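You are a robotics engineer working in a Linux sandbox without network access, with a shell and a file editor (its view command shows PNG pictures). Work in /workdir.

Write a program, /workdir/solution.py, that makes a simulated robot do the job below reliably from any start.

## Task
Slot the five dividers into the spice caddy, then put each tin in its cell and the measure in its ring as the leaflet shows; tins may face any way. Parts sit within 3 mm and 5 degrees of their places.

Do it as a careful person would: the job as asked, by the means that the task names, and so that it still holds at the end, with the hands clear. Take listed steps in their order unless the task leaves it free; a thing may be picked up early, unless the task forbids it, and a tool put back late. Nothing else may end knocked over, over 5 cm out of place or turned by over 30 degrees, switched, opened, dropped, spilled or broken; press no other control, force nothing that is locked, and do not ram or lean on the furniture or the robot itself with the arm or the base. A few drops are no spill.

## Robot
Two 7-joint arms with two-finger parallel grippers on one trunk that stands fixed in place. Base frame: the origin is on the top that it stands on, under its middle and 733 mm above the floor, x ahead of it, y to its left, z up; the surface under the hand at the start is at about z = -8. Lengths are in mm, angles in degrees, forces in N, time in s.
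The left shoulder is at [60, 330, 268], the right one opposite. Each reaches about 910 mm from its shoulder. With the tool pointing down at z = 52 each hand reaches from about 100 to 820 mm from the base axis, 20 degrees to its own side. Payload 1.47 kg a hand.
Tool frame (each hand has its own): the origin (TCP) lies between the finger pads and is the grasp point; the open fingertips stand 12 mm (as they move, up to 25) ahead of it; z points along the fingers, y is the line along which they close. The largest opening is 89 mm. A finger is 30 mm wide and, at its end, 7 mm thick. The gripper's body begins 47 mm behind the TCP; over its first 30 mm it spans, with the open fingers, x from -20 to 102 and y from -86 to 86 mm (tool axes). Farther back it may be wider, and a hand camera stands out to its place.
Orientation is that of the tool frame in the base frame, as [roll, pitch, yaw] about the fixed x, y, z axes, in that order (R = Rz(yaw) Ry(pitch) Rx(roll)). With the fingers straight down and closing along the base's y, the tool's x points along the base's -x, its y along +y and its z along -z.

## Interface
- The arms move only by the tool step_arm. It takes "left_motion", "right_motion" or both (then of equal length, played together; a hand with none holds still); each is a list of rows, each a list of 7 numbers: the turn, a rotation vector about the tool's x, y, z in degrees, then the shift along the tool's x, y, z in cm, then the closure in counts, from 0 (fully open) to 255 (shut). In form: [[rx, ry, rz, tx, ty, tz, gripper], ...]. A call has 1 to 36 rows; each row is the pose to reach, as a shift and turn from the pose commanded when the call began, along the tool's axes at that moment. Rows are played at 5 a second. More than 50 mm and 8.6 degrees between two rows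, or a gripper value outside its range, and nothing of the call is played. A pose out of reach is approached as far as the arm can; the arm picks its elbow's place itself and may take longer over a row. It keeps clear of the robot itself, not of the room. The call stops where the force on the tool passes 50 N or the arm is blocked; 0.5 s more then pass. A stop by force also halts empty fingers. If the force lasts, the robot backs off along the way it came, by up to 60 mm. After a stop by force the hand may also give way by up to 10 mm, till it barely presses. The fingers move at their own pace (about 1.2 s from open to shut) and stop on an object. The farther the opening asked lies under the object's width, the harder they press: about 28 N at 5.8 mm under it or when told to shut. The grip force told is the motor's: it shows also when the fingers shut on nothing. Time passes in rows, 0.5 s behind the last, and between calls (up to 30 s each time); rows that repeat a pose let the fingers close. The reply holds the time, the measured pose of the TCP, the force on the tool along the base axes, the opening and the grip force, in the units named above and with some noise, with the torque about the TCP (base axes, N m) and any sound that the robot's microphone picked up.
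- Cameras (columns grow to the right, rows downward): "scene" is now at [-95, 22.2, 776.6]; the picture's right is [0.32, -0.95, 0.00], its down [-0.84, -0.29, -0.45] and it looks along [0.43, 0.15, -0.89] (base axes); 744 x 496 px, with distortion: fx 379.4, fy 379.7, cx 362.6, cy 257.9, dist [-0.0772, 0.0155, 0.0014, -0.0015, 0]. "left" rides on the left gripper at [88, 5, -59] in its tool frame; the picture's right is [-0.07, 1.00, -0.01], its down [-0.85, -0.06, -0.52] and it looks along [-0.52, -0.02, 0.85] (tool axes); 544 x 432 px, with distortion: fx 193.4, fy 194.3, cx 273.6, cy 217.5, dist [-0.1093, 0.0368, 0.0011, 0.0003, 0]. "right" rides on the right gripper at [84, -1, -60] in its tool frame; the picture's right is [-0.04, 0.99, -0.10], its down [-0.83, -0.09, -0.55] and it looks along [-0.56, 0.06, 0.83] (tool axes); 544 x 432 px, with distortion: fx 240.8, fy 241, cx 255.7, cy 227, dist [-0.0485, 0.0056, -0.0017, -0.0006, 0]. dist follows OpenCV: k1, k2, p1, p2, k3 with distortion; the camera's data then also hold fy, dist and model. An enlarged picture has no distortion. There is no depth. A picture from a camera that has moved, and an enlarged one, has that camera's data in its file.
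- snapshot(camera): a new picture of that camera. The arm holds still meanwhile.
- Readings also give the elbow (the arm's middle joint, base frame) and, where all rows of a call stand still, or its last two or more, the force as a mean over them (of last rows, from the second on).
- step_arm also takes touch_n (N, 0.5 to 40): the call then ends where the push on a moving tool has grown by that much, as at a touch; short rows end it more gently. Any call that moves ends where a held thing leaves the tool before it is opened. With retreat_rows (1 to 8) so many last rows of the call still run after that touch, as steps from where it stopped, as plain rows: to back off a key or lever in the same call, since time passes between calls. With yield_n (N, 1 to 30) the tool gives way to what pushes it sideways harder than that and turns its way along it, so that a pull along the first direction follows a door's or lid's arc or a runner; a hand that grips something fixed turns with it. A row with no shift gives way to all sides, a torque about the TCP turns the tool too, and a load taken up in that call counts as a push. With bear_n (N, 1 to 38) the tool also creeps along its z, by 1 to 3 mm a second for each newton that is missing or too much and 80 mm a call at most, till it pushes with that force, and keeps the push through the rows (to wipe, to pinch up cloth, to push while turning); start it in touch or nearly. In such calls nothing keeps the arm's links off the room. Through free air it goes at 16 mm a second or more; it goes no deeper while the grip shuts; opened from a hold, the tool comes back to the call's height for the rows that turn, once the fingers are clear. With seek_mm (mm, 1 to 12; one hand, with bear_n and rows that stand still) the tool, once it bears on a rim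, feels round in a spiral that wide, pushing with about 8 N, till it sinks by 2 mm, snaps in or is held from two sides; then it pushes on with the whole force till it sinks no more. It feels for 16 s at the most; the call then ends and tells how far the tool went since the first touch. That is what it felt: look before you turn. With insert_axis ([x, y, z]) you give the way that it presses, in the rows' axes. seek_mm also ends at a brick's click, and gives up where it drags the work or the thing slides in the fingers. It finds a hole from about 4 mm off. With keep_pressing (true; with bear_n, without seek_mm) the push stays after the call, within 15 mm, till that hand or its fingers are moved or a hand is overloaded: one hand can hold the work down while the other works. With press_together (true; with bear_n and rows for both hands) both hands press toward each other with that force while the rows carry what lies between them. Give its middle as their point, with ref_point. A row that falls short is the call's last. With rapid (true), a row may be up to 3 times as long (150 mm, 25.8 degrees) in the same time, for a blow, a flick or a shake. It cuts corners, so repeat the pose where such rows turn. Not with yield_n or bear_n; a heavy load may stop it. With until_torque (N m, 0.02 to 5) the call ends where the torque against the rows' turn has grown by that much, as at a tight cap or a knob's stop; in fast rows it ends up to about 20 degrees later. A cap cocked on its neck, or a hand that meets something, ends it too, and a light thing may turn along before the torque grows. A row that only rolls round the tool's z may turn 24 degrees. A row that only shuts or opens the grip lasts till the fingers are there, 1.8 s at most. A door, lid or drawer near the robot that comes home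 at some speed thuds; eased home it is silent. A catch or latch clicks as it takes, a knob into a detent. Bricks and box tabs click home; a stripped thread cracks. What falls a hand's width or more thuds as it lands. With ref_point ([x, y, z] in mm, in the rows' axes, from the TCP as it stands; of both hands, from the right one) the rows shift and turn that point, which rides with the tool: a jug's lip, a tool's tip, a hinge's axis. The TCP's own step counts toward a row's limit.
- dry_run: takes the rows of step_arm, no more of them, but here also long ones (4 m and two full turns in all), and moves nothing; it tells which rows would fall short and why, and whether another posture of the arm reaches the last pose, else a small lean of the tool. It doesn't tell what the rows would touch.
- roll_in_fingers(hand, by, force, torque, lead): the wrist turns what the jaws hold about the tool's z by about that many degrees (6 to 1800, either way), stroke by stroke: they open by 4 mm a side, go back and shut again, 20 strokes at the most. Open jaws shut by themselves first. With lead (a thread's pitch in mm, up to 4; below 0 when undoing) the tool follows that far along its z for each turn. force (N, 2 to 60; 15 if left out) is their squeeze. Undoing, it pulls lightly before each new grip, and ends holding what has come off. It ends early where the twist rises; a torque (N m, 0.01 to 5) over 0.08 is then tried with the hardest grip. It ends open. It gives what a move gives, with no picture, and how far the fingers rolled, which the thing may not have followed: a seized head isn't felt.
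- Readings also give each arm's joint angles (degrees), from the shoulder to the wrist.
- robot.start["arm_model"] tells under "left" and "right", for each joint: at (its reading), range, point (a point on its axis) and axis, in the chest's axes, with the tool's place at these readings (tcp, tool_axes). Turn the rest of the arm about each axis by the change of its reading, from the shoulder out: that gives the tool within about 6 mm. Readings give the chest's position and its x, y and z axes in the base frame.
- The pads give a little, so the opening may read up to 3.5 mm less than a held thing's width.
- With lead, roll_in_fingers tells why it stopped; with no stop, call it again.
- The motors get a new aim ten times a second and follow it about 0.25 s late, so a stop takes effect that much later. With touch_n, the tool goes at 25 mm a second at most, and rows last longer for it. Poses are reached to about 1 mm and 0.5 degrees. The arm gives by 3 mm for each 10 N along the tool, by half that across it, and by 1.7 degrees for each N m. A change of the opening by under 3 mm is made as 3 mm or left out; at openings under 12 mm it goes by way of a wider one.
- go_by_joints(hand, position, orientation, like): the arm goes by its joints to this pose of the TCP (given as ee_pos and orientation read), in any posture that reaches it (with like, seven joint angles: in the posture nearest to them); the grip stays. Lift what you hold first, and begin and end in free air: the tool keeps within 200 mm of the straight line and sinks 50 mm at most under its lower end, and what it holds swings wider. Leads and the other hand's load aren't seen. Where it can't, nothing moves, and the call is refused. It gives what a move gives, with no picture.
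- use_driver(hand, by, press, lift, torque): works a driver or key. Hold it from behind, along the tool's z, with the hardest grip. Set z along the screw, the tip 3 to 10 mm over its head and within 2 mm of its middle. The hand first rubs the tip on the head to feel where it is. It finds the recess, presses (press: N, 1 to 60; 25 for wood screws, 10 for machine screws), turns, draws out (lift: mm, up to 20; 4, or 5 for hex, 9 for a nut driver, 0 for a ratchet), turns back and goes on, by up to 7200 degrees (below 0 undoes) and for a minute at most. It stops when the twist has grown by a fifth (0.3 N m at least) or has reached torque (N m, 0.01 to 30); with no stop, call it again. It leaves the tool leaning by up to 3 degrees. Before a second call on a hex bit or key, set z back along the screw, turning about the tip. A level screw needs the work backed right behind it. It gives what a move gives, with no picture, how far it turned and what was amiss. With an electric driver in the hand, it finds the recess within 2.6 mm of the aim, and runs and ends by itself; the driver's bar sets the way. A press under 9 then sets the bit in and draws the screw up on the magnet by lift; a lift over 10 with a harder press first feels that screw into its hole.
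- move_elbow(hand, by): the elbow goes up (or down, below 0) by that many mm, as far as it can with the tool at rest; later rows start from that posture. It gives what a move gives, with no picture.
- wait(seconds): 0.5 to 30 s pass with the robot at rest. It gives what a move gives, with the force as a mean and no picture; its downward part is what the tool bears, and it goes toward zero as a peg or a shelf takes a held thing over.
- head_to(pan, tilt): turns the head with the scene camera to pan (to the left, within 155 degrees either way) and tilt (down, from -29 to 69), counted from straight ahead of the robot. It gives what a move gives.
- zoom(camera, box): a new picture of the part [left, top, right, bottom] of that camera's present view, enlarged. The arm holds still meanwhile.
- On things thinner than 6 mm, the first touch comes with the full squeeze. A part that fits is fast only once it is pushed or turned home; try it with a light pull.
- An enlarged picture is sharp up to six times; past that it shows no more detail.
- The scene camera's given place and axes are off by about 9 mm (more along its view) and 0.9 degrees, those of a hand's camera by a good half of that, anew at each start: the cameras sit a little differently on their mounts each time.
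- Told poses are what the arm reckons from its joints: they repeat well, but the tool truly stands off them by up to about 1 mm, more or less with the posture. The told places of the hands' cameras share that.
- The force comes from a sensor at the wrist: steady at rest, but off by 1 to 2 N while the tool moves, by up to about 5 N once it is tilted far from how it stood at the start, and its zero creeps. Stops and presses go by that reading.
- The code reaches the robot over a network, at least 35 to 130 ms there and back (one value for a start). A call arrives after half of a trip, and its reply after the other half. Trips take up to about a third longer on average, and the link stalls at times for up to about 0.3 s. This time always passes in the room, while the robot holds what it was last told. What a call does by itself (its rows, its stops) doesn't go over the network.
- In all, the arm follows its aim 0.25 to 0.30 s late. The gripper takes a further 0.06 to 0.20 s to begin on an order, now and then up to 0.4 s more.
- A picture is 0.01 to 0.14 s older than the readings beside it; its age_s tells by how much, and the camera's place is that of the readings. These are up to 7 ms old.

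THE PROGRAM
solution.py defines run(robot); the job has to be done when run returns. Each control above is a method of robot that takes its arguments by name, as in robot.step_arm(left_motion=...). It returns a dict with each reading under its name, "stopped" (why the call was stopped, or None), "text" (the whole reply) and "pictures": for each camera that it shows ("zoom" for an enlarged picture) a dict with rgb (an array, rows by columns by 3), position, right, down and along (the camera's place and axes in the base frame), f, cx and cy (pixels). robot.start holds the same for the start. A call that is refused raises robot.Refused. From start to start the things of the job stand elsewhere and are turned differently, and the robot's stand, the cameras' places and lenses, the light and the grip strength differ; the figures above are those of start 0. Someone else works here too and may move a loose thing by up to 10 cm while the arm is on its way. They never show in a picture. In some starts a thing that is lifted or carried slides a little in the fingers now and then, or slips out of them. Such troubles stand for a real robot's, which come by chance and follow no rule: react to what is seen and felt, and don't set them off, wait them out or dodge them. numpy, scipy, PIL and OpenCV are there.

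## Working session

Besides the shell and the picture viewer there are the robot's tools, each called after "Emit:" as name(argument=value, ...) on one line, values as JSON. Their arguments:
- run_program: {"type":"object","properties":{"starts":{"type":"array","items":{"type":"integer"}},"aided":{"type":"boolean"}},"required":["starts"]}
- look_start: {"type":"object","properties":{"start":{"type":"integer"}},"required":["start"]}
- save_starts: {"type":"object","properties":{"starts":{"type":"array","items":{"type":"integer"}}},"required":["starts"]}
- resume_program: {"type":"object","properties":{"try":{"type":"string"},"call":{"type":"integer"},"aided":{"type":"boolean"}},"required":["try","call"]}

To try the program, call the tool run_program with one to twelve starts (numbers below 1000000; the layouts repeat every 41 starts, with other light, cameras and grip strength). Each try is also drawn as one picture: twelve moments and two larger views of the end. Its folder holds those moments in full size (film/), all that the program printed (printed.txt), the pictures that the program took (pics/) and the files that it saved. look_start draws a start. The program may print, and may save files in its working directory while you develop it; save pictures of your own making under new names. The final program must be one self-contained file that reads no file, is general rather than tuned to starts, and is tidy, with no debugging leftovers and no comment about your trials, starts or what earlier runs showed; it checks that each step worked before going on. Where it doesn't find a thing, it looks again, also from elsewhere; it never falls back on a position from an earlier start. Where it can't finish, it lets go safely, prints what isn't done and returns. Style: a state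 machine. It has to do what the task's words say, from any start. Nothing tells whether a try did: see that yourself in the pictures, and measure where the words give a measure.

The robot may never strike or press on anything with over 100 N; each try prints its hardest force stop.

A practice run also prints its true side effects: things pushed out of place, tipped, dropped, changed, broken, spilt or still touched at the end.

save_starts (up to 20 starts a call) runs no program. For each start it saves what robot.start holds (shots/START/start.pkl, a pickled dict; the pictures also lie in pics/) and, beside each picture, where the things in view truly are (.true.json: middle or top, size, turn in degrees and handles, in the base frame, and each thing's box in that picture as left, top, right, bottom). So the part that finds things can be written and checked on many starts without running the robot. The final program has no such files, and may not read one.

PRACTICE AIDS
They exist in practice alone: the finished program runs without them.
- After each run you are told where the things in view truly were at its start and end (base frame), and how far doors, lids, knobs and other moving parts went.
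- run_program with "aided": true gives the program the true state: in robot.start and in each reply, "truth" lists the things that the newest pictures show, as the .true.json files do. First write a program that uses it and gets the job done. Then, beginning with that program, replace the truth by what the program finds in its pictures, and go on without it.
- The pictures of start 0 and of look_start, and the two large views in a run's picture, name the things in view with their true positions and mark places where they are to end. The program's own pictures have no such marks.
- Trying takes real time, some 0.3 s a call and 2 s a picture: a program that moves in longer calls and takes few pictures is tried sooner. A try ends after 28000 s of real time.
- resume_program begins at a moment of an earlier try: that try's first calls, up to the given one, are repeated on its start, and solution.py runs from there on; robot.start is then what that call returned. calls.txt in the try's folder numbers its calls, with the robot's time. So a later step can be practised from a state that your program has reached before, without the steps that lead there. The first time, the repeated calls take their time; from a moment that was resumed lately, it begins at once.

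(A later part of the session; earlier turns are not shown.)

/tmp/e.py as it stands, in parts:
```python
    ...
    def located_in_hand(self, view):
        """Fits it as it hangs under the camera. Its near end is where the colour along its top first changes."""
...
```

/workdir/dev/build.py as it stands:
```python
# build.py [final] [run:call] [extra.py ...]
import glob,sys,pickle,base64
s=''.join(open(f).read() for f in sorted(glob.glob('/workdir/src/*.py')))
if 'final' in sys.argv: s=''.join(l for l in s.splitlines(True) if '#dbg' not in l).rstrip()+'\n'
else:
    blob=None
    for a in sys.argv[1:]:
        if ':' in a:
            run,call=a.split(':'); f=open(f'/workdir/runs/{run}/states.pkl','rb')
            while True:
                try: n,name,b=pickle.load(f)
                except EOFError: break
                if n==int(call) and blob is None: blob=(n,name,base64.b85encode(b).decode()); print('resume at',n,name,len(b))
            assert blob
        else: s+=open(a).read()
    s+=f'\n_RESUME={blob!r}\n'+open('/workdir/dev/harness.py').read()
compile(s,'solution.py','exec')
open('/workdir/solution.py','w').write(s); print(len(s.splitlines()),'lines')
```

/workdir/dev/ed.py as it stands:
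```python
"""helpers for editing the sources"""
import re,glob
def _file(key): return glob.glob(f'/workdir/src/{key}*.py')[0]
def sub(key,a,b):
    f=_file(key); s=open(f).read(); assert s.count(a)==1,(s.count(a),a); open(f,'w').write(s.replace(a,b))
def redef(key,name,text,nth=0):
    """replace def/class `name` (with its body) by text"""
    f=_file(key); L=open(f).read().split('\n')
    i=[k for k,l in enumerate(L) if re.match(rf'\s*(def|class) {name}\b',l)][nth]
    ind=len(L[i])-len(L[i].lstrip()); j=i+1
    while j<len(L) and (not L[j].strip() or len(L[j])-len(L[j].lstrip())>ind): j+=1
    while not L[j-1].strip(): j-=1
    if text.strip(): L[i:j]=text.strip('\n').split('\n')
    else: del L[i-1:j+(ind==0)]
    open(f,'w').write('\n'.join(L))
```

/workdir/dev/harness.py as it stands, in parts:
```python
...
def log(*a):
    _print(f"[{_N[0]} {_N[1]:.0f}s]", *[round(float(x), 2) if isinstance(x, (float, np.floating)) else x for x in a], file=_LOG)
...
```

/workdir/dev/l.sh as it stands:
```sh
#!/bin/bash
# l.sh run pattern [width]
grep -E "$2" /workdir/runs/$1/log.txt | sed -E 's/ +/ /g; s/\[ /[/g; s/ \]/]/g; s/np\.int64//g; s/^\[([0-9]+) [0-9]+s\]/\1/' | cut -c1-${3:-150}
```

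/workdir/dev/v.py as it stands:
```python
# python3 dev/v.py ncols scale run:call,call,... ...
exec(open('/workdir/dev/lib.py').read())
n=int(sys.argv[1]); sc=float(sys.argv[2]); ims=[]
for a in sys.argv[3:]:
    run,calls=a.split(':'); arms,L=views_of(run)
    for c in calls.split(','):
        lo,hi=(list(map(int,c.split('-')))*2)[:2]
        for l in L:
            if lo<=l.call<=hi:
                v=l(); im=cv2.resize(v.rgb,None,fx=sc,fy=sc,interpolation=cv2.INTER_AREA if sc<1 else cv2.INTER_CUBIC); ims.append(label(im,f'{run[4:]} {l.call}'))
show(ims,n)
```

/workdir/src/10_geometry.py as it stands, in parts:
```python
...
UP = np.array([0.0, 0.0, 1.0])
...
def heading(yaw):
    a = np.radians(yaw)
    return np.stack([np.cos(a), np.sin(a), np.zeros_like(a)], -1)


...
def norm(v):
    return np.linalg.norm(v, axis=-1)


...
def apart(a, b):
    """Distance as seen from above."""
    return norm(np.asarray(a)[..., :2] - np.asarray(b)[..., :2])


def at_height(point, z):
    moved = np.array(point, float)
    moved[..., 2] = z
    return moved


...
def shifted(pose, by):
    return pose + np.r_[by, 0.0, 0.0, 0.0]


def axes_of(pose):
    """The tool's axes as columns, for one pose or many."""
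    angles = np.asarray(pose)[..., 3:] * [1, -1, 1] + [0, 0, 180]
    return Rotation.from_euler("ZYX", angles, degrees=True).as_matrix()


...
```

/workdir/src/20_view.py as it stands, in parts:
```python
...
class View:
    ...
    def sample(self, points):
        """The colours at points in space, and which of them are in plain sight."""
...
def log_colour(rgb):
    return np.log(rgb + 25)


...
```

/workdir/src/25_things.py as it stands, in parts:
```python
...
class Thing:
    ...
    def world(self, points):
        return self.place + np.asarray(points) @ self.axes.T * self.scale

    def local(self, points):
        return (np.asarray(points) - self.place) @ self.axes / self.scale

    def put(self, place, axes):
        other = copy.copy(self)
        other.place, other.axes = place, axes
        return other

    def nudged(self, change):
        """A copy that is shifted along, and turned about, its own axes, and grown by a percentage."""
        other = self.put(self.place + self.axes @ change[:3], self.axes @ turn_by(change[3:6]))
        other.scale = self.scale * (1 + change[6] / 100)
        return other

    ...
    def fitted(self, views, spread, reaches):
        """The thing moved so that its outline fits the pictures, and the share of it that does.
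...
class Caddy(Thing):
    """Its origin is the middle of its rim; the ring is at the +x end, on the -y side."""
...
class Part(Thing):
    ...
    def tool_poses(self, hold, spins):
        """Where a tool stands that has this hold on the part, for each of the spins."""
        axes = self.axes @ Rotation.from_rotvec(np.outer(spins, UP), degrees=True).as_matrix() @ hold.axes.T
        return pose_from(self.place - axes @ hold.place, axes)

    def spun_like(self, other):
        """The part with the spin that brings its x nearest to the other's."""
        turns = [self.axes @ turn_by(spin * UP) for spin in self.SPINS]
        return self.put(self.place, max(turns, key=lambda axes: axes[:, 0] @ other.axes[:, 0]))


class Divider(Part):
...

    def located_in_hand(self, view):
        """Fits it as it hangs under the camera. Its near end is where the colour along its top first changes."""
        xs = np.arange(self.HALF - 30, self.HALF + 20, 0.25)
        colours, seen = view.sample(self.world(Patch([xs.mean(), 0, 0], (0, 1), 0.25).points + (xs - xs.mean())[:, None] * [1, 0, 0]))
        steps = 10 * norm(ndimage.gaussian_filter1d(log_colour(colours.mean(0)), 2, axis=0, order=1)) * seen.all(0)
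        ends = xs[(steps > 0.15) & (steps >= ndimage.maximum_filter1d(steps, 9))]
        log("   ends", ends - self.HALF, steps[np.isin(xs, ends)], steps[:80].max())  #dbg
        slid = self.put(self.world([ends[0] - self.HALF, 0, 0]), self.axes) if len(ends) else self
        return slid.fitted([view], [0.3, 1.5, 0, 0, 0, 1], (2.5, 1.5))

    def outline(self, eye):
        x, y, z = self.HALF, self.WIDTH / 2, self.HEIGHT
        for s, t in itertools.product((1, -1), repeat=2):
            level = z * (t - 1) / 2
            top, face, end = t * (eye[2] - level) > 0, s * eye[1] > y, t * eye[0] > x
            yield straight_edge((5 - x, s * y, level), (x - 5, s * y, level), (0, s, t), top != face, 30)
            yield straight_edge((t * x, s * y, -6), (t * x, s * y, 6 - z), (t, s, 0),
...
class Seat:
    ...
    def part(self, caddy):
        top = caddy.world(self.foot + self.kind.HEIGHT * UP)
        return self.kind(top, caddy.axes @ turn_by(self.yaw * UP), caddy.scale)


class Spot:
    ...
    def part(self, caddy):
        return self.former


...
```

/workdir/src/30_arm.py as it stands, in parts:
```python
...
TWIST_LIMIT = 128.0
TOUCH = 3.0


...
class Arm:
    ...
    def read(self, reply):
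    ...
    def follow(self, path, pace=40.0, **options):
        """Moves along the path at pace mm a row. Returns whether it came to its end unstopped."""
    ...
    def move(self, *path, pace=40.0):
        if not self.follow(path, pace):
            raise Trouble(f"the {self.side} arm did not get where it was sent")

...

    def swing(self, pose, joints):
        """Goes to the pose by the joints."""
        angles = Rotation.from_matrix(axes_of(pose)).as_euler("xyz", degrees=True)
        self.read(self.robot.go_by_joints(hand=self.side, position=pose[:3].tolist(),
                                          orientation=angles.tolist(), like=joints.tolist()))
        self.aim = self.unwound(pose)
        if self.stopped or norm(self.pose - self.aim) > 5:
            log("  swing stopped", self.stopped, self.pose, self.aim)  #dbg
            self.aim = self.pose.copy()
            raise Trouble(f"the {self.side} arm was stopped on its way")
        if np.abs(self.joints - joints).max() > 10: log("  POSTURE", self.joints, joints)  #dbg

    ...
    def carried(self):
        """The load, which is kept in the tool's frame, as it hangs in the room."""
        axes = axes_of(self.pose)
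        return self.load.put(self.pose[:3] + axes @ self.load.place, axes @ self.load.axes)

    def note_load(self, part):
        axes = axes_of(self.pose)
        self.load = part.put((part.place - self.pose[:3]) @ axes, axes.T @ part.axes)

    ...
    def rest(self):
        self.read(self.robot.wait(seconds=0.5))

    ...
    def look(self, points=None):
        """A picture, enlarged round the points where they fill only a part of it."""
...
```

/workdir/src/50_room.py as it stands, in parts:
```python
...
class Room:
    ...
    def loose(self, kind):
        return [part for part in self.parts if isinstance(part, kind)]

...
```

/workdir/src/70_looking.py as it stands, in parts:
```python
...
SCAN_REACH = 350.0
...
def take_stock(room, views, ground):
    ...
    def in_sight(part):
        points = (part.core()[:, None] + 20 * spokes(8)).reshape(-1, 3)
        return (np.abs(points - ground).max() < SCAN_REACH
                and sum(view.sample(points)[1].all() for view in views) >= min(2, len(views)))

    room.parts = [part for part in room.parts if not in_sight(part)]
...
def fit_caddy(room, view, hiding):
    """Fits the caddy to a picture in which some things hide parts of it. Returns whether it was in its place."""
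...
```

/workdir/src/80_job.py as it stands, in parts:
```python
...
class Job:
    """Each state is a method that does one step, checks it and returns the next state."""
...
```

```bash
cd /workdir && python3 - <<'EOF'
exec(open('/workdir/dev/ed.py').read())
sub('70','''        return (np.abs(points - ground).max() < SCAN_REACH
                and sum(view.sample(points)[1].all() for view in views) >= min(2, len(views)))
''','''        counts = np.sum([view.sample(points)[1] for view in views], 0)
        return np.abs(points - ground).max() < SCAN_REACH and counts.all() and counts.mean() > min(1.5, len(views) - 0.5)
''')
sub('25',"[0.3, 1.5, 0, 0, 0, 1], (2.5, 1.5))","[0, 1.5], (2.5, 1.5))")
EOF
cat > dev/x_slot.py <<'EOF'


def _slot_in(self):
    room, (_, arm, part, _, _, goal, place) = self.room, self.transfer
    def pose(dx, dy, dyaw, h):
        seated = goal.part(room.caddy).spun_like(arm.carried())
        return seated.nudged(np.array([dx, dy, Caddy.DEPTH * part.scale + h, 0, 0, dyaw, 0])).tool_poses(arm.load, [0])[0]
    def where():
        seated = goal.part(room.caddy).spun_like(arm.carried()); c = arm.carried()
        return (seated.local(c.world([[c.HALF, 0, -28], [-c.HALF, 0, -28]])) - [[c.HALF, 0, 0], [-c.HALF, 0, 0]]).ravel().round(1)
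    for t in [(0,0,0),(-1,0,0),(-2,0,0),(-3.5,0,0),(1,0,0),(2,0,0),(-.5,1,0),(-.5,2,0),(-.5,3,0),(-.5,-1,0),(-.5,-2,0),(-.5,-3,0),(-.5,0,.8),(-.5,0,-.8)]:
        arm.move(pose(*t, 5))
        log("TRY", t, where())
        for h in (-2, -5, -12):
            ok = arm.follow([pose(*t, h)], 1.0, touch_n=8)
            log("  at", h, ok, where(), (arm.force @ axes_of(arm.pose)).round(1), arm.moment @ axes_of(arm.pose))
            if not ok: break
        arm.move(pose(*t, 22))
        arm.move(pose(0, 12, 0, 22)); arm.follow([pose(0, 12, 0, -4)], 1.5, touch_n=8)
        log("  lev", where())
        arm.move(pose(30, 0, 0, 50))
        view = room.look(arm, arm.carried().world([[part.HALF - 70, 0, 0], [part.HALF + 20, 0, 0]]))
        before = arm.carried(); carried, share = before.located_in_hand(view); arm.note_load(carried)
        log("   in hand", before.local(carried.place))
        arm.move(pose(-12, 0, 0, 50))
        fit_caddy(room, room.look(arm), [arm.carried()])
Job.slot_in = _slot_in; _slot_in.__name__ = "slot_in"
_grasp = Job.grasp
def _g(self):
    room, (_, arm, part, _, _, goal, place) = self.room, self.transfer
    for p in sorted(room.loose(Divider), key=lambda p: apart(p.place, part.place))[1:4]:
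        p = p.spun_like(part.put(part.place, axes_of(arm.pose)))
        room.look(arm, p.world([[p.HALF + 8, 0, 4], [p.HALF - 70, 0, -32]]))
    return _grasp(self)
Job.grasp = _g; _g.__name__ = "grasp"
EOF
python3 dev/build.py dev/x_slot.py
```

```text
1864 lines
```

Emit:
run_program(starts=[0,2,7], aided=true)

```text
start 0: the program ran to its end; ended at 449 s after 297 calls; force stops 0; side effects: sc long1 is still touched; picture: runs/012_start0/film.png
truly, at the start (base frame, mm): bamboo spice caddy middle [326.0, 167.0, 12.0], turned -16.0 degrees; long caddy divider middle [313.0, 608.0, 11.0], turned -177.0 degrees; long caddy divider middle [316.0, 561.0, 11.0], turned -177.0 degrees; short caddy divider middle [333.0, 515.0, 11.0], turned -164.0 degrees; short caddy divider middle [322.0, 467.0, 11.0], turned -177.0 degrees; short caddy divider middle [324.0, 420.0, 11.0], turned -177.0 degrees; caraway tin middle [318.0, -80.0, 26.0], turned 67.0 degrees; cayenne tin middle [306.0, -257.0, 26.0], turned 86.0 degrees; cinnamon tin middle [497.0, -124.0, 26.0], turned 53.0 degrees; fennel tin middle [392.0, -146.0, 26.0], turned 141.0 degrees; garlic tin middle [500.0, -220.0, 26.0], turned 54.0 degrees; juniper tin middle [252.0, -150.0, 26.0], turned -114.0 degrees; nigella tin middle [196.0, -242.0, 22.0], turned 167.0 degrees; oregano tin middle [324.0, -168.0, 26.0], turned -100.0 degrees; paprika tin middle [136.0, -80.0, 22.0], turned 69.0 degrees; poppy tin middle [475.0, -32.0, 26.0], turned -156.0 degrees
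truly, at the end (base frame, mm): bamboo spice caddy middle [325.0, 167.0, 12.0], turned -17.0 degrees; long caddy divider middle [313.0, 608.0, 11.0], turned -177.0 degrees; long caddy divider middle [285.0, 146.0, 100.0], turned 164.0 degrees; short caddy divider middle [333.0, 515.0, 11.0], turned -164.0 degrees; short caddy divider middle [321.0, 467.0, 11.0], turned -177.0 degrees; short caddy divider middle [324.0, 420.0, 11.0], turned -177.0 degrees; caraway tin middle [318.0, -80.0, 26.0], turned 67.0 degrees; cayenne tin middle [306.0, -257.0, 26.0], turned 86.0 degrees; cinnamon tin middle [497.0, -124.0, 26.0], turned 53.0 degrees; fennel tin middle [392.0, -146.0, 26.0], turned 141.0 degrees; garlic tin middle [500.0, -220.0, 26.0], turned 54.0 degrees; juniper tin middle [252.0, -150.0, 26.0], turned -114.0 degrees; nigella tin middle [196.0, -242.0, 22.0], turned 167.0 degrees; oregano tin middle [324.0, -168.0, 26.0], turned -100.0 degrees; paprika tin middle [136.0, -80.0, 22.0], turned 69.0 degrees; poppy tin middle [475.0, -32.0, 26.0], turned -156.0 degrees
Not done: long divider 1, long divider 2, short divider 1, short divider 2, short divider 3, tin 1 of row 1, t

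start 2: the program ran to its end; ended at 445 s after 299 calls; force stops 0; side effects: sc long1 is still touched; picture: runs/012_start2/film.png
truly, at the start (base frame, mm): bamboo spice caddy middle [534.0, -50.0, -163.0], turned -17.0 degrees; long caddy divider middle [477.0, -492.0, -164.0], turned -11.0 degrees; long caddy divider middle [480.0, -429.0, -164.0], turned -12.0 degrees; short caddy divider middle [489.0, -388.0, -164.0], turned -12.0 degrees; short caddy divider middle [498.0, -347.0, -164.0], turned -12.0 degrees; short caddy divider middle [507.0, -306.0, -164.0], turned -12.0 degrees; caraway tin middle [401.0, 369.0, -151.0], turned -173.0 degrees; cayenne tin middle [581.0, 363.0, -151.0], turned -11.0 degrees; cinnamon tin middle [396.0, 288.0, -151.0], turned 146.0 degrees; fennel tin middle [481.0, 167.0, -151.0], turned 24.0 degrees; garlic tin middle [449.0, 331.0, -151.0], turned -112.0 degrees; juniper tin middle [755.0, 208.0, -155.0], turned 70.0 degrees; nigella tin middle [482.0, 284.0, -151.0], turned -2.0 degrees; oregano tin middle [625.0, 186.0, -151.0], turned -156.0 degrees; paprika tin middle [777.0, 276.0, -155.0], turned -158.0 degrees; poppy tin middle [579.0, 276.0, -151.0], turned 85.0 degrees
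truly, at the end (base frame, mm): bamboo spice caddy middle [531.0, -49.0, -163.0], turned -16.0 degrees; long caddy divider middle [477.0, -492.0, -164.0], turned -11.0 degrees; long caddy divider middle [514.0, -15.0, -77.0], turned -17.0 degrees; short caddy divider middle [489.0, -388.0, -164.0], turned -12.0 degrees; short caddy divider middle [498.0, -347.0, -164.0], turned -12.0 degrees; short caddy divider middle [507.0, -306.0, -164.0], turned -12.0 degrees; caraway tin middle [401.0, 369.0, -151.0], turned -173.0 degrees; cayenne tin middle [581.0, 363.0, -151.0], turned -11.0 degrees; cinnamon tin middle [396.0, 288.0, -151.0], turned 146.0 degrees; fennel tin middle [481.0, 167.0, -151.0], turned 24.0 degrees; garlic tin middle [449.0, 331.0, -151.0], turned -112.0 degrees; juniper tin middle [755.0, 208.0, -155.0], turned 70.0 degrees; nigella tin middle [482.0, 284.0, -151.0], turned -2.0 degrees; oregano tin middle [625.0, 186.0, -151.0], turned -156.0 degrees; paprika tin middle [777.0, 276.0, -155.0], turned -158.0 degrees; poppy tin middle [579.0, 276.0, -151.0], turned 85.0 degrees
Not done: long divider 1, long divider 2, short divider 1, short divider 2, short divider 3, tin 1 of row 1, t

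start 7: the program ran to its end; ended at 435 s after 300 calls; force stops 0; side effects: sc long1 is still touched; picture: runs/012_start7/film.png
truly, at the start (base frame, mm): bamboo spice caddy middle [525.0, 11.0, -164.0], turned 174.0 degrees; long caddy divider middle [528.0, -417.0, -165.0], turned -3.0 degrees; long caddy divider middle [530.0, -373.0, -165.0], turned -3.0 degrees; short caddy divider middle [533.0, -328.0, -165.0], turned -3.0 degrees; short caddy divider middle [535.0, -283.0, -165.0], turned -3.0 degrees; short caddy divider middle [539.0, -259.0, -165.0], turned -3.0 degrees; caraway tin middle [405.0, 267.0, -151.0], turned -42.0 degrees; cayenne tin middle [769.0, 201.0, -155.0], turned 19.0 degrees; cinnamon tin middle [384.0, 359.0, -151.0], turned -71.0 degrees; fennel tin middle [713.0, 361.0, -155.0], turned 133.0 degrees; garlic tin middle [472.0, 422.0, -151.0], turned 28.0 degrees; juniper tin middle [530.0, 423.0, -151.0], turned -9.0 degrees; nigella tin middle [376.0, 419.0, -151.0], turned -168.0 degrees; oregano tin middle [610.0, 353.0, -151.0], turned -144.0 degrees; paprika tin middle [468.0, 332.0, -151.0], turned -7.0 degrees; poppy tin middle [598.0, 264.0, -151.0], turned 158.0 degrees
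truly, at the end (base frame, mm): bamboo spice caddy middle [522.0, 11.0, -164.0], turned 175.0 degrees; long caddy divider middle [528.0, -417.0, -165.0], turned -3.0 degrees; long caddy divider middle [536.0, 42.0, -79.0], turned -6.0 degrees; short caddy divider middle [533.0, -328.0, -165.0], turned -3.0 degrees; short caddy divider middle [535.0, -283.0, -165.0], turned -3.0 degrees; short caddy divider middle [539.0, -259.0, -165.0], turned -3.0 degrees; caraway tin middle [405.0, 267.0, -151.0], turned -42.0 degrees; cayenne tin middle [769.0, 201.0, -155.0], turned 19.0 degrees; cinnamon tin middle [384.0, 359.0, -151.0], turned -71.0 degrees; fennel tin middle [713.0, 361.0, -155.0], turned 133.0 degrees; garlic tin middle [472.0, 422.0, -151.0], turned 28.0 degrees; juniper tin middle [530.0, 423.0, -151.0], turned -9.0 degrees; nigella tin middle [376.0, 419.0, -151.0], turned -168.0 degrees; oregano tin middle [610.0, 353.0, -151.0], turned -144.0 degrees; paprika tin middle [468.0, 332.0, -151.0], turned -7.0 degrees; poppy tin middle [598.0, 264.0, -151.0], turned 158.0 degrees
Not done: long divider 1, long divider 2, short divider 1, short divider 2, short divider 3, tin 1 of row 1, t
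```

```bash
cd /workdir && for r in 012_start0 012_start2; do echo == $r; dev/l.sh $r "scanned"; dev/l.sh $r "TRY|at -12|False \[|lev" 110 | cut -d' ' -f2- | sed -E 's/^(TRY.*\)).*/\1/; s/^lev \[\S+ \S+ (\S+) \S+ \S+ (\S+)\]/L \1 \2/' | tr '\n' ' ' | sed 's/TRY/\n/g'; echo; done; python3 dev/v.py 3 1 012_start2:100-105 012_start7:100-106
```

```text
== 012_start0
82 scanned [255.27 519.42 -6.69] 3 [2, 3, 0, 1]
93 scanned [300.11 -179.14 -6.69] 3 [2, 3, 12, 1]

 (0, 0, 0) at -5 False [0.2 0. -3.1 0.2 -0. -2.6] [-0.4 0. -0.1] [-0. -0.01 -0.] L -1.1 -1.1 
 (-1, 0, 0) at -12 True [0.1 0.5 -12. 0.1 0.6 -11.5] [0.1 -0. 0.1] [0.01 -0.02 -0.] L -1.5 -1.5 
 (-2, 0, 0) at -12 True [-0.7 0.2 -11.9 -0.7 0.2 -11.9] [0. 0.1 0.3] [-0.01 0. 0.] L -1.4 -2.7 
 (-3.5, 0, 0) at -12 True [-1.7 0. -11.2 -1.7 -0.1 -9.1] [3.1 -0.1 -2.3] [0.06 -0.37 0.02] L -0.4 -3.9 
 (1, 0, 0) at -5 False [1.7 0.5 -2.4 1.7 0.1 -4.1] [-0.8 0.2 -1.] [0.03 -0.05 0.03] L -1.6 -3.3 
 (2, 0, 0) at -12 False [2.4 0.3 -1.7 2.4 -0.1 -5.1] [-0.4 -0.3 -1.1] [-0.01 0.08 0.02] L -1.5 -3.2 
 (-0.5, 1, 0) at -12 True [-0.1 1.3 -9.5 -0.1 1.2 -11.2] [-0.2 0.1 0.5] [-0. 0.02 0.01] L -1.7 -3.4 
 (-0.5, 2, 0) at -12 True [0.1 1.6 -6.9 0.2 1.6 -11.7] [-2.1 0.7 -3.6] [0.01 0.36 0.03] L -2.1 -1.3 
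 (-0.5, 3, 0) at -12 True [0.5 3.4 -6. 0.6 2.1 -11.7] [-0.2 0.7 -4.7] [0.03 0.42 -0.16] L -1.8 -0.9 
 (-0.5, -1, 0) at -12 True [-0.9 0.5 -10.2 -0.9 0.2 -11.5] [-0.3 -2.6 -0.9] [0.13 0.01 0.08] L -2.7 -1.9 
 (-0.5, -2, 0) at -12 False [-0.9 0.4 -4.5 -0.9 -1.2 -4.5] [0.2 -0.5 -0.2] [0.02 0.03 -0.06] L -2.6 -3.9 
 (-0.5, -3, 0) at -12 False [0.2 -3. -2.8 0.2 -3.8 -4.5] [0.2 0.3 0.1] [0.03 -0.02 0.] L -2.5 -3.8 
 (-0.5, 0, 0.8) at -12 True [-0.4 2. -9.6 -0.4 -0.5 -12.2] [-0.5 -2.9 -0.1] [0.07 -0.04 0.57] L -1.9 -3.6 
 (-0.5, 0, -0.8) at -12 True [0.6 -0.7 -6.5 0.7 0.6 -11.2] [-0.5 -2.3 -4.] [0.08 0.39 -0.19] L -2.3 -1.4 
== 012_start2
84 scanned [566.56 302.23 -179.82] 3 [0, 0, 12, 0]
95 scanned [528.9 -396.76 -179.82] 3 [2, 3, 12, 1]

 (0, 0, 0) at -5 False [0.1 0.3 0.3 0.1 0.8 -1.4] [0. 0.1 -0.1] [-0.02 -0.03 -0.01] L 0.8 -2.6 
 (-1, 0, 0) at -12 False [-1.6 0. -1.2 -1.6 0.1 -2.5] [-0.5 0.5 -0.5] [-0.05 -0.08 -0.06] L 0.6 -2. 
 (-2, 0, 0) at -12 True [-2.1 0.6 -8.5 -2.1 -0.2 -9.8] [-0.7 1.6 -0.4] [-0.05 -0.05 -0.18] L 1.8 -1.3 
 (-3.5, 0, 0) at -12 True [-4. 0.6 -8.3 -4. 0.3 -7.9] [0.8 0.3 -2.6] [-0.09 -0.28 -0.1] L 3.4 -0.9 
 (1, 0, 0) at -12 False [0. 0.6 -0.2 0. 0.9 -2.4] [-0.6 -0.2 -1.] [-0.1 0.03 0.04] L 1. -1.6 
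 (2, 0, 0) at -12 True [2.2 0.9 -5.1 2.3 1.7 -9.1] [-1.3 0.3 -3.8] [-0.05 0.3 0.05] L 1.3 1.3 
 (-0.5, 1, 0) at -12 True [0.6 1.7 -4.7 0.7 2.8 -9.] [0.1 0.2 -4.6] [-0.05 0.29 0.03] L 0.1 -1.7 
 (-0.5, 2, 0) at -12 True [0.4 2.8 -4.5 0.5 4.5 -8.9] [-0.3 -0.1 -4.7] [-0.09 0.32 0.03] L 0.4 -1.4 
 (-0.5, 3, 0) at -12 True [0.5 4.3 -4.3 0.5 4.5 -8.6] [0.3 0.1 -5.] [-0.07 0.31 0.05] L 0.4 -1.3 
 (-0.5, -1, 0) at -12 True [0.5 -0.6 -4.8 0.5 -0.5 -9.1] [-1.6 0.9 -4.8] [-0.17 0.32 -0.06] L 0.8 -1. 
 (-0.5, -2, 0) at -12 True [0.4 -1.1 -5.2 0.5 -0. -9.6] [-0.6 -0.1 -2.7] [-0.08 0.31 0.04] L 0.5 -1.2 
 (-0.5, -3, 0) at -12 True [0.1 -2.4 -4.8 0.1 -1.1 -9.2] [-0.7 0. -3.3] [-0.11 0.3 0.06] L 0.4 -0.9 
 (-0.5, 0, 0.8) at -12 True [0.2 2.4 -5.5 0.3 -0.6 -9.4] [-1.6 1.2 -4.5] [-0.13 0.3 -0.06] L -0.1 -1.8 
 (-0.5, 0, -0.8) at -12 True [0.5 -1.2 -5.9 0.5 3.6 -9.4] [1.7 -0.2 -3.1] [-0.09 0.18 0.01] L 0.4 -0.9 
```

View /tmp/m.png

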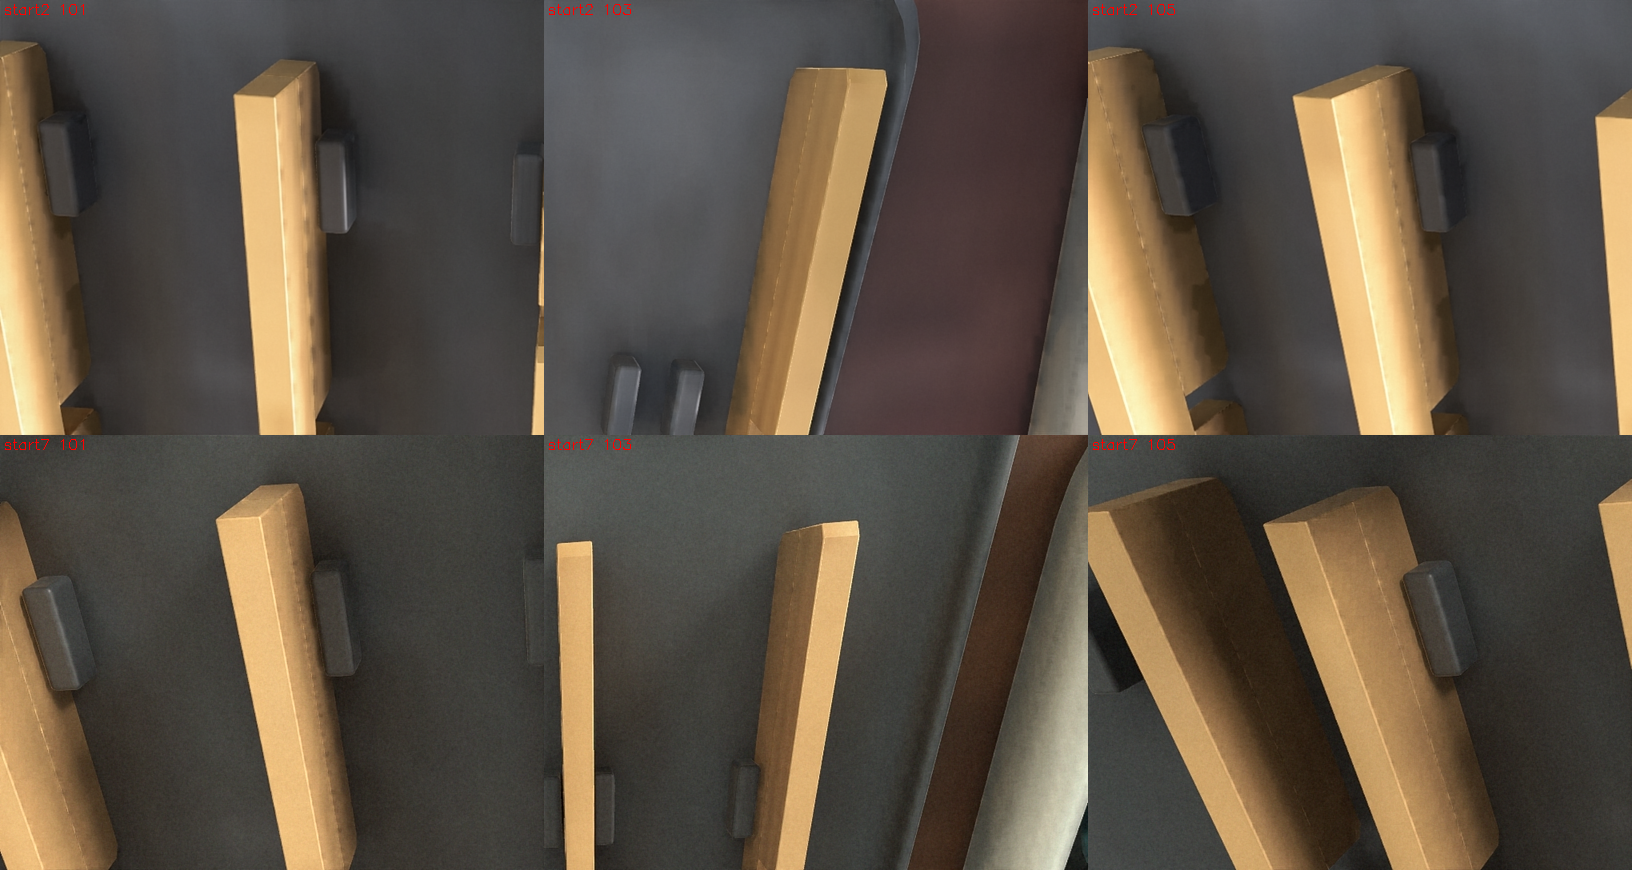

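```bash
cd /workdir && python3 - <<'EOF'
exec(open('/workdir/dev/ed.py').read())
redef('25','located_in_hand','''
    def located_in_hand(self, view):
        """Fits it as it hangs under the camera. Its near end is where the colour along its top changes."""
        xs = np.arange(self.HALF - 30, self.HALF + 20, 0.25)
        colours, seen = view.sample(self.world(np.stack(np.meshgrid(xs, np.linspace(-1, 1, 9), 0), -1)[:, :, 0]))
        steps = 10 * norm(ndimage.gaussian_filter1d(log_colour(colours.mean(0)), 2, axis=0, order=1)) * seen.all(0)
        steps *= (steps > 0.15) & (steps >= ndimage.maximum_filter1d(steps, 9))
        log("   ends", xs[steps > 0] - self.HALF, steps[steps > 0])  #dbg
        if not steps.any():
            return self, 0.0
        steps *= xs < xs[steps > 0][0] + 5
        end, eye = xs[np.argmax(np.minimum(steps, 0.7))], self.local(view.place)
        end += min(end - eye[0], 0) * self.HEIGHT / eye[2]
        slid = self.put(self.world([end - self.HALF, 0, 0]), self.axes)
        return slid.fitted([view], [0, 1.5], (2.5, 1.5))
''')
sub('30','''    def swing(self''','''    def work_down(self, height):
        """Lowers the load till it stands firm at about that height of the TCP, jiggling it where it catches."""
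        self.rest()
        force, moment, radius = self.force, self.moment, 0.0
        for _ in range(20):
            below = shifted(self.aim, (-3 if radius else -7) * UP)
            helix = [shifted(below, radius * heading(-720 * share) + 3 * share * UP) for share in np.arange(1, 0, -1 / 12)]
            free = self.follow(helix + [below] if radius else [below], 1.5 + radius / 3, touch_n=PUSH)
            push = self.force - force
            log("   work", radius, free, self.pose[2] - height, (push @ axes_of(self.pose)).round(1), (self.moment - moment) @ axes_of(self.pose))  #dbg
            if self.pose[2] < height - 8 or radius > 5:
                break
            if (push[2] > PUSH or not free) and self.pose[2] < height + (7 if radius else 2):
                return True
            caught = not free or push[2] > 1.5 or norm((self.moment - moment)[:2]) > 0.25
            radius = radius + 1.5 if caught else 0.0
            if norm(push[:2]) > 1:
                self.move(shifted(self.aim, 0.5 * np.clip(at_height(push, 0), -4, 4)))
        return False

    def swing(self''')
sub('30','TOUCH = 3.0\n','TOUCH, PUSH = 3.0, 8.0\n')
EOF
cat > dev/x_slot.py <<'EOF'


def _slot_in(self):
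    room, (_, arm, part, _, _, goal, place) = self.room, self.transfer
    def pose(dx, dy, dyaw, h):
        seated = goal.part(room.caddy).spun_like(arm.carried())
        return seated.nudged(np.array([dx, dy, Caddy.DEPTH * part.scale + h, 0, 0, dyaw, 0])).tool_poses(arm.load, [0])[0]
    for t in [(0,0,0),(-2,0,0),(2,0,0),(0,2,0),(0,-2,0),(0,0,1),(0,0,-1),(3,3,0),(-4,0,0),(-2,-3,1)]:
        arm.move(pose(30, 0, 0, 50))
        view = room.look(arm, arm.carried().world([[part.HALF - 70, 0, 0], [part.HALF + 20, 0, 0]]))
        before = arm.carried(); carried, share = before.located_in_hand(view); arm.note_load(carried)
        log("   in hand", before.local(carried.place))
        arm.move(pose(-12, 0, 0, 50))
        fit_caddy(room, room.look(arm), [arm.carried()])
        arm.move(pose(*t, 7))
        log("TRY", t)
        log("RESULT", arm.work_down(pose(*t, -Caddy.DEPTH * part.scale)[2]))
        arm.look()
        arm.move(shifted(arm.aim, 50 * UP))
Job.slot_in = _slot_in; _slot_in.__name__ = "slot_in"
EOF
grep -h "\] slot_in" runs/012_start{0,2,7}/log.txt; n=$(grep -h "\] slot_in" runs/012_start2/log.txt | sed -E 's/\[([0-9]+).*/\1/'); python3 dev/build.py dev/x_slot.py 012_start2:$n
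```

```text
[117 182s] slot_in
[118 184s] slot_in
[118 179s] slot_in
resume at 118 slot_in 25843
1874 lines
```

Emit:
resume_program(try="012_start2", call=118, aided=true)

```text
start 2: the program ran to its end; ended at 506 s after 202 calls; force stops 0; side effects: sc long1 is still touched; picture: runs/013_start2/film.png
truly, at the start (base frame, mm): bamboo spice caddy middle [534.0, -50.0, -163.0], turned -17.0 degrees; long caddy divider middle [477.0, -492.0, -164.0], turned -11.0 degrees; long caddy divider middle [480.0, -429.0, -164.0], turned -12.0 degrees; short caddy divider middle [489.0, -388.0, -164.0], turned -12.0 degrees; short caddy divider middle [498.0, -347.0, -164.0], turned -12.0 degrees; short caddy divider middle [507.0, -306.0, -164.0], turned -12.0 degrees; caraway tin middle [401.0, 369.0, -151.0], turned -173.0 degrees; cayenne tin middle [581.0, 363.0, -151.0], turned -11.0 degrees; cinnamon tin middle [396.0, 288.0, -151.0], turned 146.0 degrees; fennel tin middle [481.0, 167.0, -151.0], turned 24.0 degrees; garlic tin middle [449.0, 331.0, -151.0], turned -112.0 degrees; juniper tin middle [755.0, 208.0, -155.0], turned 70.0 degrees; nigella tin middle [482.0, 284.0, -151.0], turned -2.0 degrees; oregano tin middle [625.0, 186.0, -151.0], turned -156.0 degrees; paprika tin middle [777.0, 276.0, -155.0], turned -158.0 degrees; poppy tin middle [579.0, 276.0, -151.0], turned 85.0 degrees
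truly, at the end (base frame, mm): bamboo spice caddy middle [527.0, -50.0, -163.0], turned -15.0 degrees; long caddy divider middle [477.0, -492.0, -164.0], turned -11.0 degrees; long caddy divider middle [524.0, -23.0, -95.0], turned -15.0 degrees; short caddy divider middle [489.0, -388.0, -164.0], turned -12.0 degrees; short caddy divider middle [498.0, -347.0, -164.0], turned -12.0 degrees; short caddy divider middle [507.0, -306.0, -164.0], turned -12.0 degrees; caraway tin middle [401.0, 369.0, -151.0], turned -173.0 degrees; cayenne tin middle [581.0, 363.0, -151.0], turned -11.0 degrees; cinnamon tin middle [396.0, 288.0, -151.0], turned 146.0 degrees; fennel tin middle [481.0, 167.0, -151.0], turned 24.0 degrees; garlic tin middle [449.0, 331.0, -151.0], turned -112.0 degrees; juniper tin middle [755.0, 208.0, -155.0], turned 70.0 degrees; nigella tin middle [482.0, 284.0, -151.0], turned -2.0 degrees; oregano tin middle [625.0, 186.0, -151.0], turned -156.0 degrees; paprika tin middle [777.0, 276.0, -155.0], turned -158.0 degrees; poppy tin middle [579.0, 276.0, -151.0], turned 85.0 degrees
Not done: long divider 1, long divider 2, short divider 1, short divider 2, short divider 3, tin 1 of row 1, t
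```

```bash
cd /workdir && dev/l.sh 013_start2 "TRY|RESULT|work|in hand" 90 | cut -d' ' -f2- | sed 's/work //; s/True/T/; s/False/F/' | head -120
```

```text
in hand [1.57 0.12 0.]
TRY (0, 0, 0)
0.0 T 26.07 [-0.5 0.1 0.4] [0.01 0.07 -0.]
0.0 T 19.27 [-0.4 0.8 0.1] [-0. 0.05 -0.09]
0.0 T 12.67 [-0.5 0.5 0.3] [-0.07 -0.02 -0.09]
0.0 T 5.07 [-2.1 1.3 -0.2] [0.02 0.02 -0.09]
0.0 T 0.67 [-1. 1.7 -3.4] [-0.01 0.18 -0.09]
1.5 F -0.23 [-0.2 0.1 -0.9] [-0.03 0.01 -0.06]
RESULT T
in hand [0.3 0.17 0.]
TRY (-2, 0, 0)
0.0 T 28.3 [-0.5 -0.2 -0.4] [-0.02 0.07 -0.]
0.0 T 22.1 [0.9 -0.3 -2.3] [-0.09 -0.29 -0.04]
1.5 T 18.0 [1.5 0.2 -0.5] [-0.08 0.01 -0.09]
0.0 T 11.4 [0.1 0.1 -0.4] [-0.02 0.01 -0.03]
0.0 T 3.9 [-0.3 -0. -0.2] [-0.06 0.02 -0.03]
0.0 T -0.2 [-1.5 1.7 -6.1] [-0.08 0.2 -0.1]
1.5 F -0.2 [-0.1 -0.7 -0.9] [-0.09 0.03 -0.01]
RESULT T
in hand [-0.23 -0.17 -0.]
TRY (2, 0, 0)
0.0 T 30.77 [0. 0.1 0.3] [0.02 0. -0.01]
0.0 T 25.17 [0.4 -0.2 -2.1] [-0.01 0.16 -0.01]
1.5 T 22.17 [-0.6 0.5 -3.5] [-0.02 0.3 0.04]
3.0 T 18.37 [0.3 1.1 -2.] [0.03 0.24 0.07]
4.5 T 15.37 [0.7 0.7 -2.7] [0.01 0.22 0.05]
6.0 F 14.77 [-0.5 0.2 -2.2] [0.05 0.17 -0.01]
RESULT F
in hand [-6.53 0.12 -0.]
TRY (0, 2, 0)
0.0 T 29.8 [0.7 -0.2 0.4] [-0.02 -0.1 -0.]
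0.0 T 22.6 [0.4 -0.2 0.1] [-0.03 -0.05 -0.]
0.0 T 15.1 [0.6 -0.5 0.] [-0.06 -0.08 -0.]
0.0 F 14.3 [0. -0. -1.4] [-0.07 -0.24 -0.05]
1.5 F 14.2 [0.7 -0.3 -0.2] [-0.03 -0.11 -0.]
3.0 F 14.2 [0.8 -0.5 -2.2] [-0.05 0.11 -0.01]
4.5 F 14.1 [0.4 -0. -1.] [-0.03 0.01 0.01]
6.0 F 13.8 [0.5 2.6 -7.3] [-0.14 -0.37 -0.08]
RESULT F
in hand [-0.68 0.38 -0.]
TRY (0, -2, 0)
0.0 T 23.93 [0.4 -0.1 -0.2] [-0.02 -0.06 -0.01]
0.0 T 16.73 [0. -0.2 -0.1] [-0.03 -0. -0.01]
0.0 T 13.33 [-2.2 1.3 -5.8] [-0.08 0.24 0.11]
1.5 T 13.23 [-2.3 1.6 -10.7] [-0.12 0.14 0.09]
3.0 F 13.13 [-0.6 0.1 -0.7] [-0.03 0.08 0.01]
4.5 F 13.23 [0.4 -0.9 -2.3] [-0.08 -0.04 -0.03]
6.0 F 13.03 [-0. -0.7 -0.5] [-0.06 0.05 -0.02]
RESULT F
in hand [-1.55 -0.04 -0.]
TRY (0, 0, 1)
0.0 T 30.38 [0.1 -0.5 0.] [-0.06 -0. -0.]
0.0 T 23.28 [0.3 -0.1 0.2] [0. -0.03 0.]
0.0 T 16.48 [-0.3 -0.3 -0.4] [-0.04 0.05 0.01]
0.0 T 12.48 [-1.5 1.6 -6.7] [-0.13 -0.29 -0.01]
1.5 F 12.38 [0.1 -0. -0.4] [-0.01 -0.02 0.01]
3.0 F 12.38 [-0.3 -1. -2.6] [-0.11 0.21 -0.02]
4.5 F 11.98 [0.7 -0.7 -0.7] [-0.02 -0.01 -0.02]
6.0 F 12.48 [-0.2 -1. -2.8] [-0.1 0.11 -0.01]
RESULT F
in hand [-0.67 0.42 -0.]
TRY (0, 0, -1)
0.0 T 25.18 [0. 0.1 0.4] [0.02 -0.02 -0.02]
0.0 T 18.48 [0.1 -0. 0.] [0.01 -0.01 -0.02]
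0.0 T 11.78 [0.3 -0.1 0.] [-0.02 -0.03 -0.01]
0.0 F 11.68 [0.4 0.1 -0.3] [0.01 -0.08 0.]
1.5 F 11.68 [-0.9 0.9 -3.3] [-0.03 0.17 0.06]
3.0 F 10.88 [0.5 -0.9 -0.1] [-0.05 0. -0.05]
4.5 T 10.48 [-0.1 1.5 -6.2] [-0. -0.01 -0.08]
6.0 F 10.38 [0. -0.2 -1.1] [0.04 0.03 -0.04]
RESULT F
in hand [-0.62 0. 0.]
TRY (3, 3, 0)
0.0 T 27.47 [0.3 0.3 -0.3] [0.06 -0.02 0.]
0.0 T 20.77 [-0.1 -0.4 -0.2] [-0.04 0.03 -0.01]
0.0 T 14.07 [0.1 -0. -0.1] [-0. -0.01 -0.01]
0.0 F 10.57 [-0.2 0.5 -0.7] [0.06 0.05 0.01]
1.5 F 10.47 [-0.2 -0.1 -1.] [-0.02 0.06 -0.]
3.0 T 10.27 [-0.4 2.6 -5.8] [-0.04 -0.08 0.03]
4.5 F 10.07 [0.4 -0.5 -0.3] [-0.07 -0.03 0.]
6.0 F 10.17 [0.6 -0.7 -3.5] [-0.04 -0.18 -0.05]
RESULT F
in hand [-0.52 0.36 0.]
TRY (-4, 0, 0)
0.0 T 28.37 [0.4 -0. 0.1] [0.03 -0.06 0.]
0.0 T 21.47 [0.1 0.2 0.1] [0.03 -0.02 0.]
0.0 T 14.07 [0.4 0.2 0.3] [0.05 -0.04 -0.01]
0.0 T 8.97 [-0.5 0.4 -3.4] [0.02 -0.36 -0.05]
1.5 T 8.87 [-1.7 1.5 -7.4] [0.02 0.15 0.06]
3.0 F 8.37 [0.3 0.6 -1.] [0.04 -0.18 -0.04]
4.5 F 8.27 [-0.6 0.9 -3.8] [0.04 -0.15 -0.02]
6.0 F 7.77 [1.8 0.9 -1.5] [0.02 -0.12 -0.08]
RESULT F
in hand [0.67 -0.47 -0.]
TRY (-2, -3, 1)
0.0 T 26.27 [0.2 -0. 0.4] [-0.02 -0.03 0.]
0.0 T 19.87 [-0.1 -0.1 0.1] [-0.01 0.03 -0.01]
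0.0 T 12.47 [-0. -0.1 0.7] [-0.02 0.01 -0.]
0.0 T 8.27 [-2. 1.6 -6.3] [-0.09 -0.27 -0.04]
1.5 T 8.07 [-2.3 1.8 -9.1] [-0.09 -0.1 0.03]
3.0 F 8.07 [-0.3 0.4 -0.1] [0.04 0.06 0.01]
4.5 F 7.57 [-0.9 1.1 -5.6] [-0.06 0.24 -0.02]
6.0 F 7.47 [-0.3 1.1 -3.5] [-0.1 -0.21 -0.06]
RESULT F
```

```bash
cd /workdir && dev/l.sh 013_start2 "ends|caddy \[" 90; c=$(dev/l.sh 013_start2 RESULT | awk '{printf "%d,", $1+1}' | sed 's/,$//'); python3 dev/v.py 4 0.75 013_start2:$c
```

```text
121 ends [0. 3.5] [0.44 1.13]
124 caddy [0.12 0.3 0.07] -0.03 0.99 ((38), (77))
139 ends [-1.5 2.25 17.5] [0.4 1.16 0.17]
142 caddy [0.11 -0.1 -0.35] -0.06 1.0 ((38), (78))
158 ends [-1.75 1.75 17.] [0.41 1.28 0.16]
161 caddy [0. 0.24 0.13] 0.01 1.0 ((38), (79))
178 ends [-6. -2.75 0. 2.] [0.22 0.52 0.15 1.21]
181 caddy [-4.47 -0.71 -0.03] 1.25 0.99 ((36), (76))
198 ends [0. 3.25 8.5] [0.29 0.6 0.99]
201 caddy [-0.89 -0.48 0.18] 0.23 1.0 ((38), (76))
217 ends [-0.5 2.75 6.25 8.75] [0.28 0.57 0.19 1.14]
220 caddy [-0.66 -0.13 0.16] 0.2 1.0 ((37), (77))
239 ends [0.5 3.75 7.25 9.75] [0.3 0.61 0.18 0.99]
242 caddy [-1.3 0.03 -0.35] -0.0 1.0 ((5), (77))
260 ends [0.75 4. 7.75 10.25] [0.37 0.51 0.19 1.11]
263 caddy [-0.34 0.33 -0.21] 0.01 1.0 ((36), (77))
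280 ends [0.75 4.25 8. 11.] [0.34 0.61 0.22 1.07]
283 caddy [-0.95 -0.24 0.01] 0.0 1.0 ((4), (77))
301 ends [1.75 5.25 9. 11.5] [0.33 0.57 0.22 1.05]
304 caddy [-0.94 -1.6 -0.04] 0.68 1.0 ((6), (76))
```

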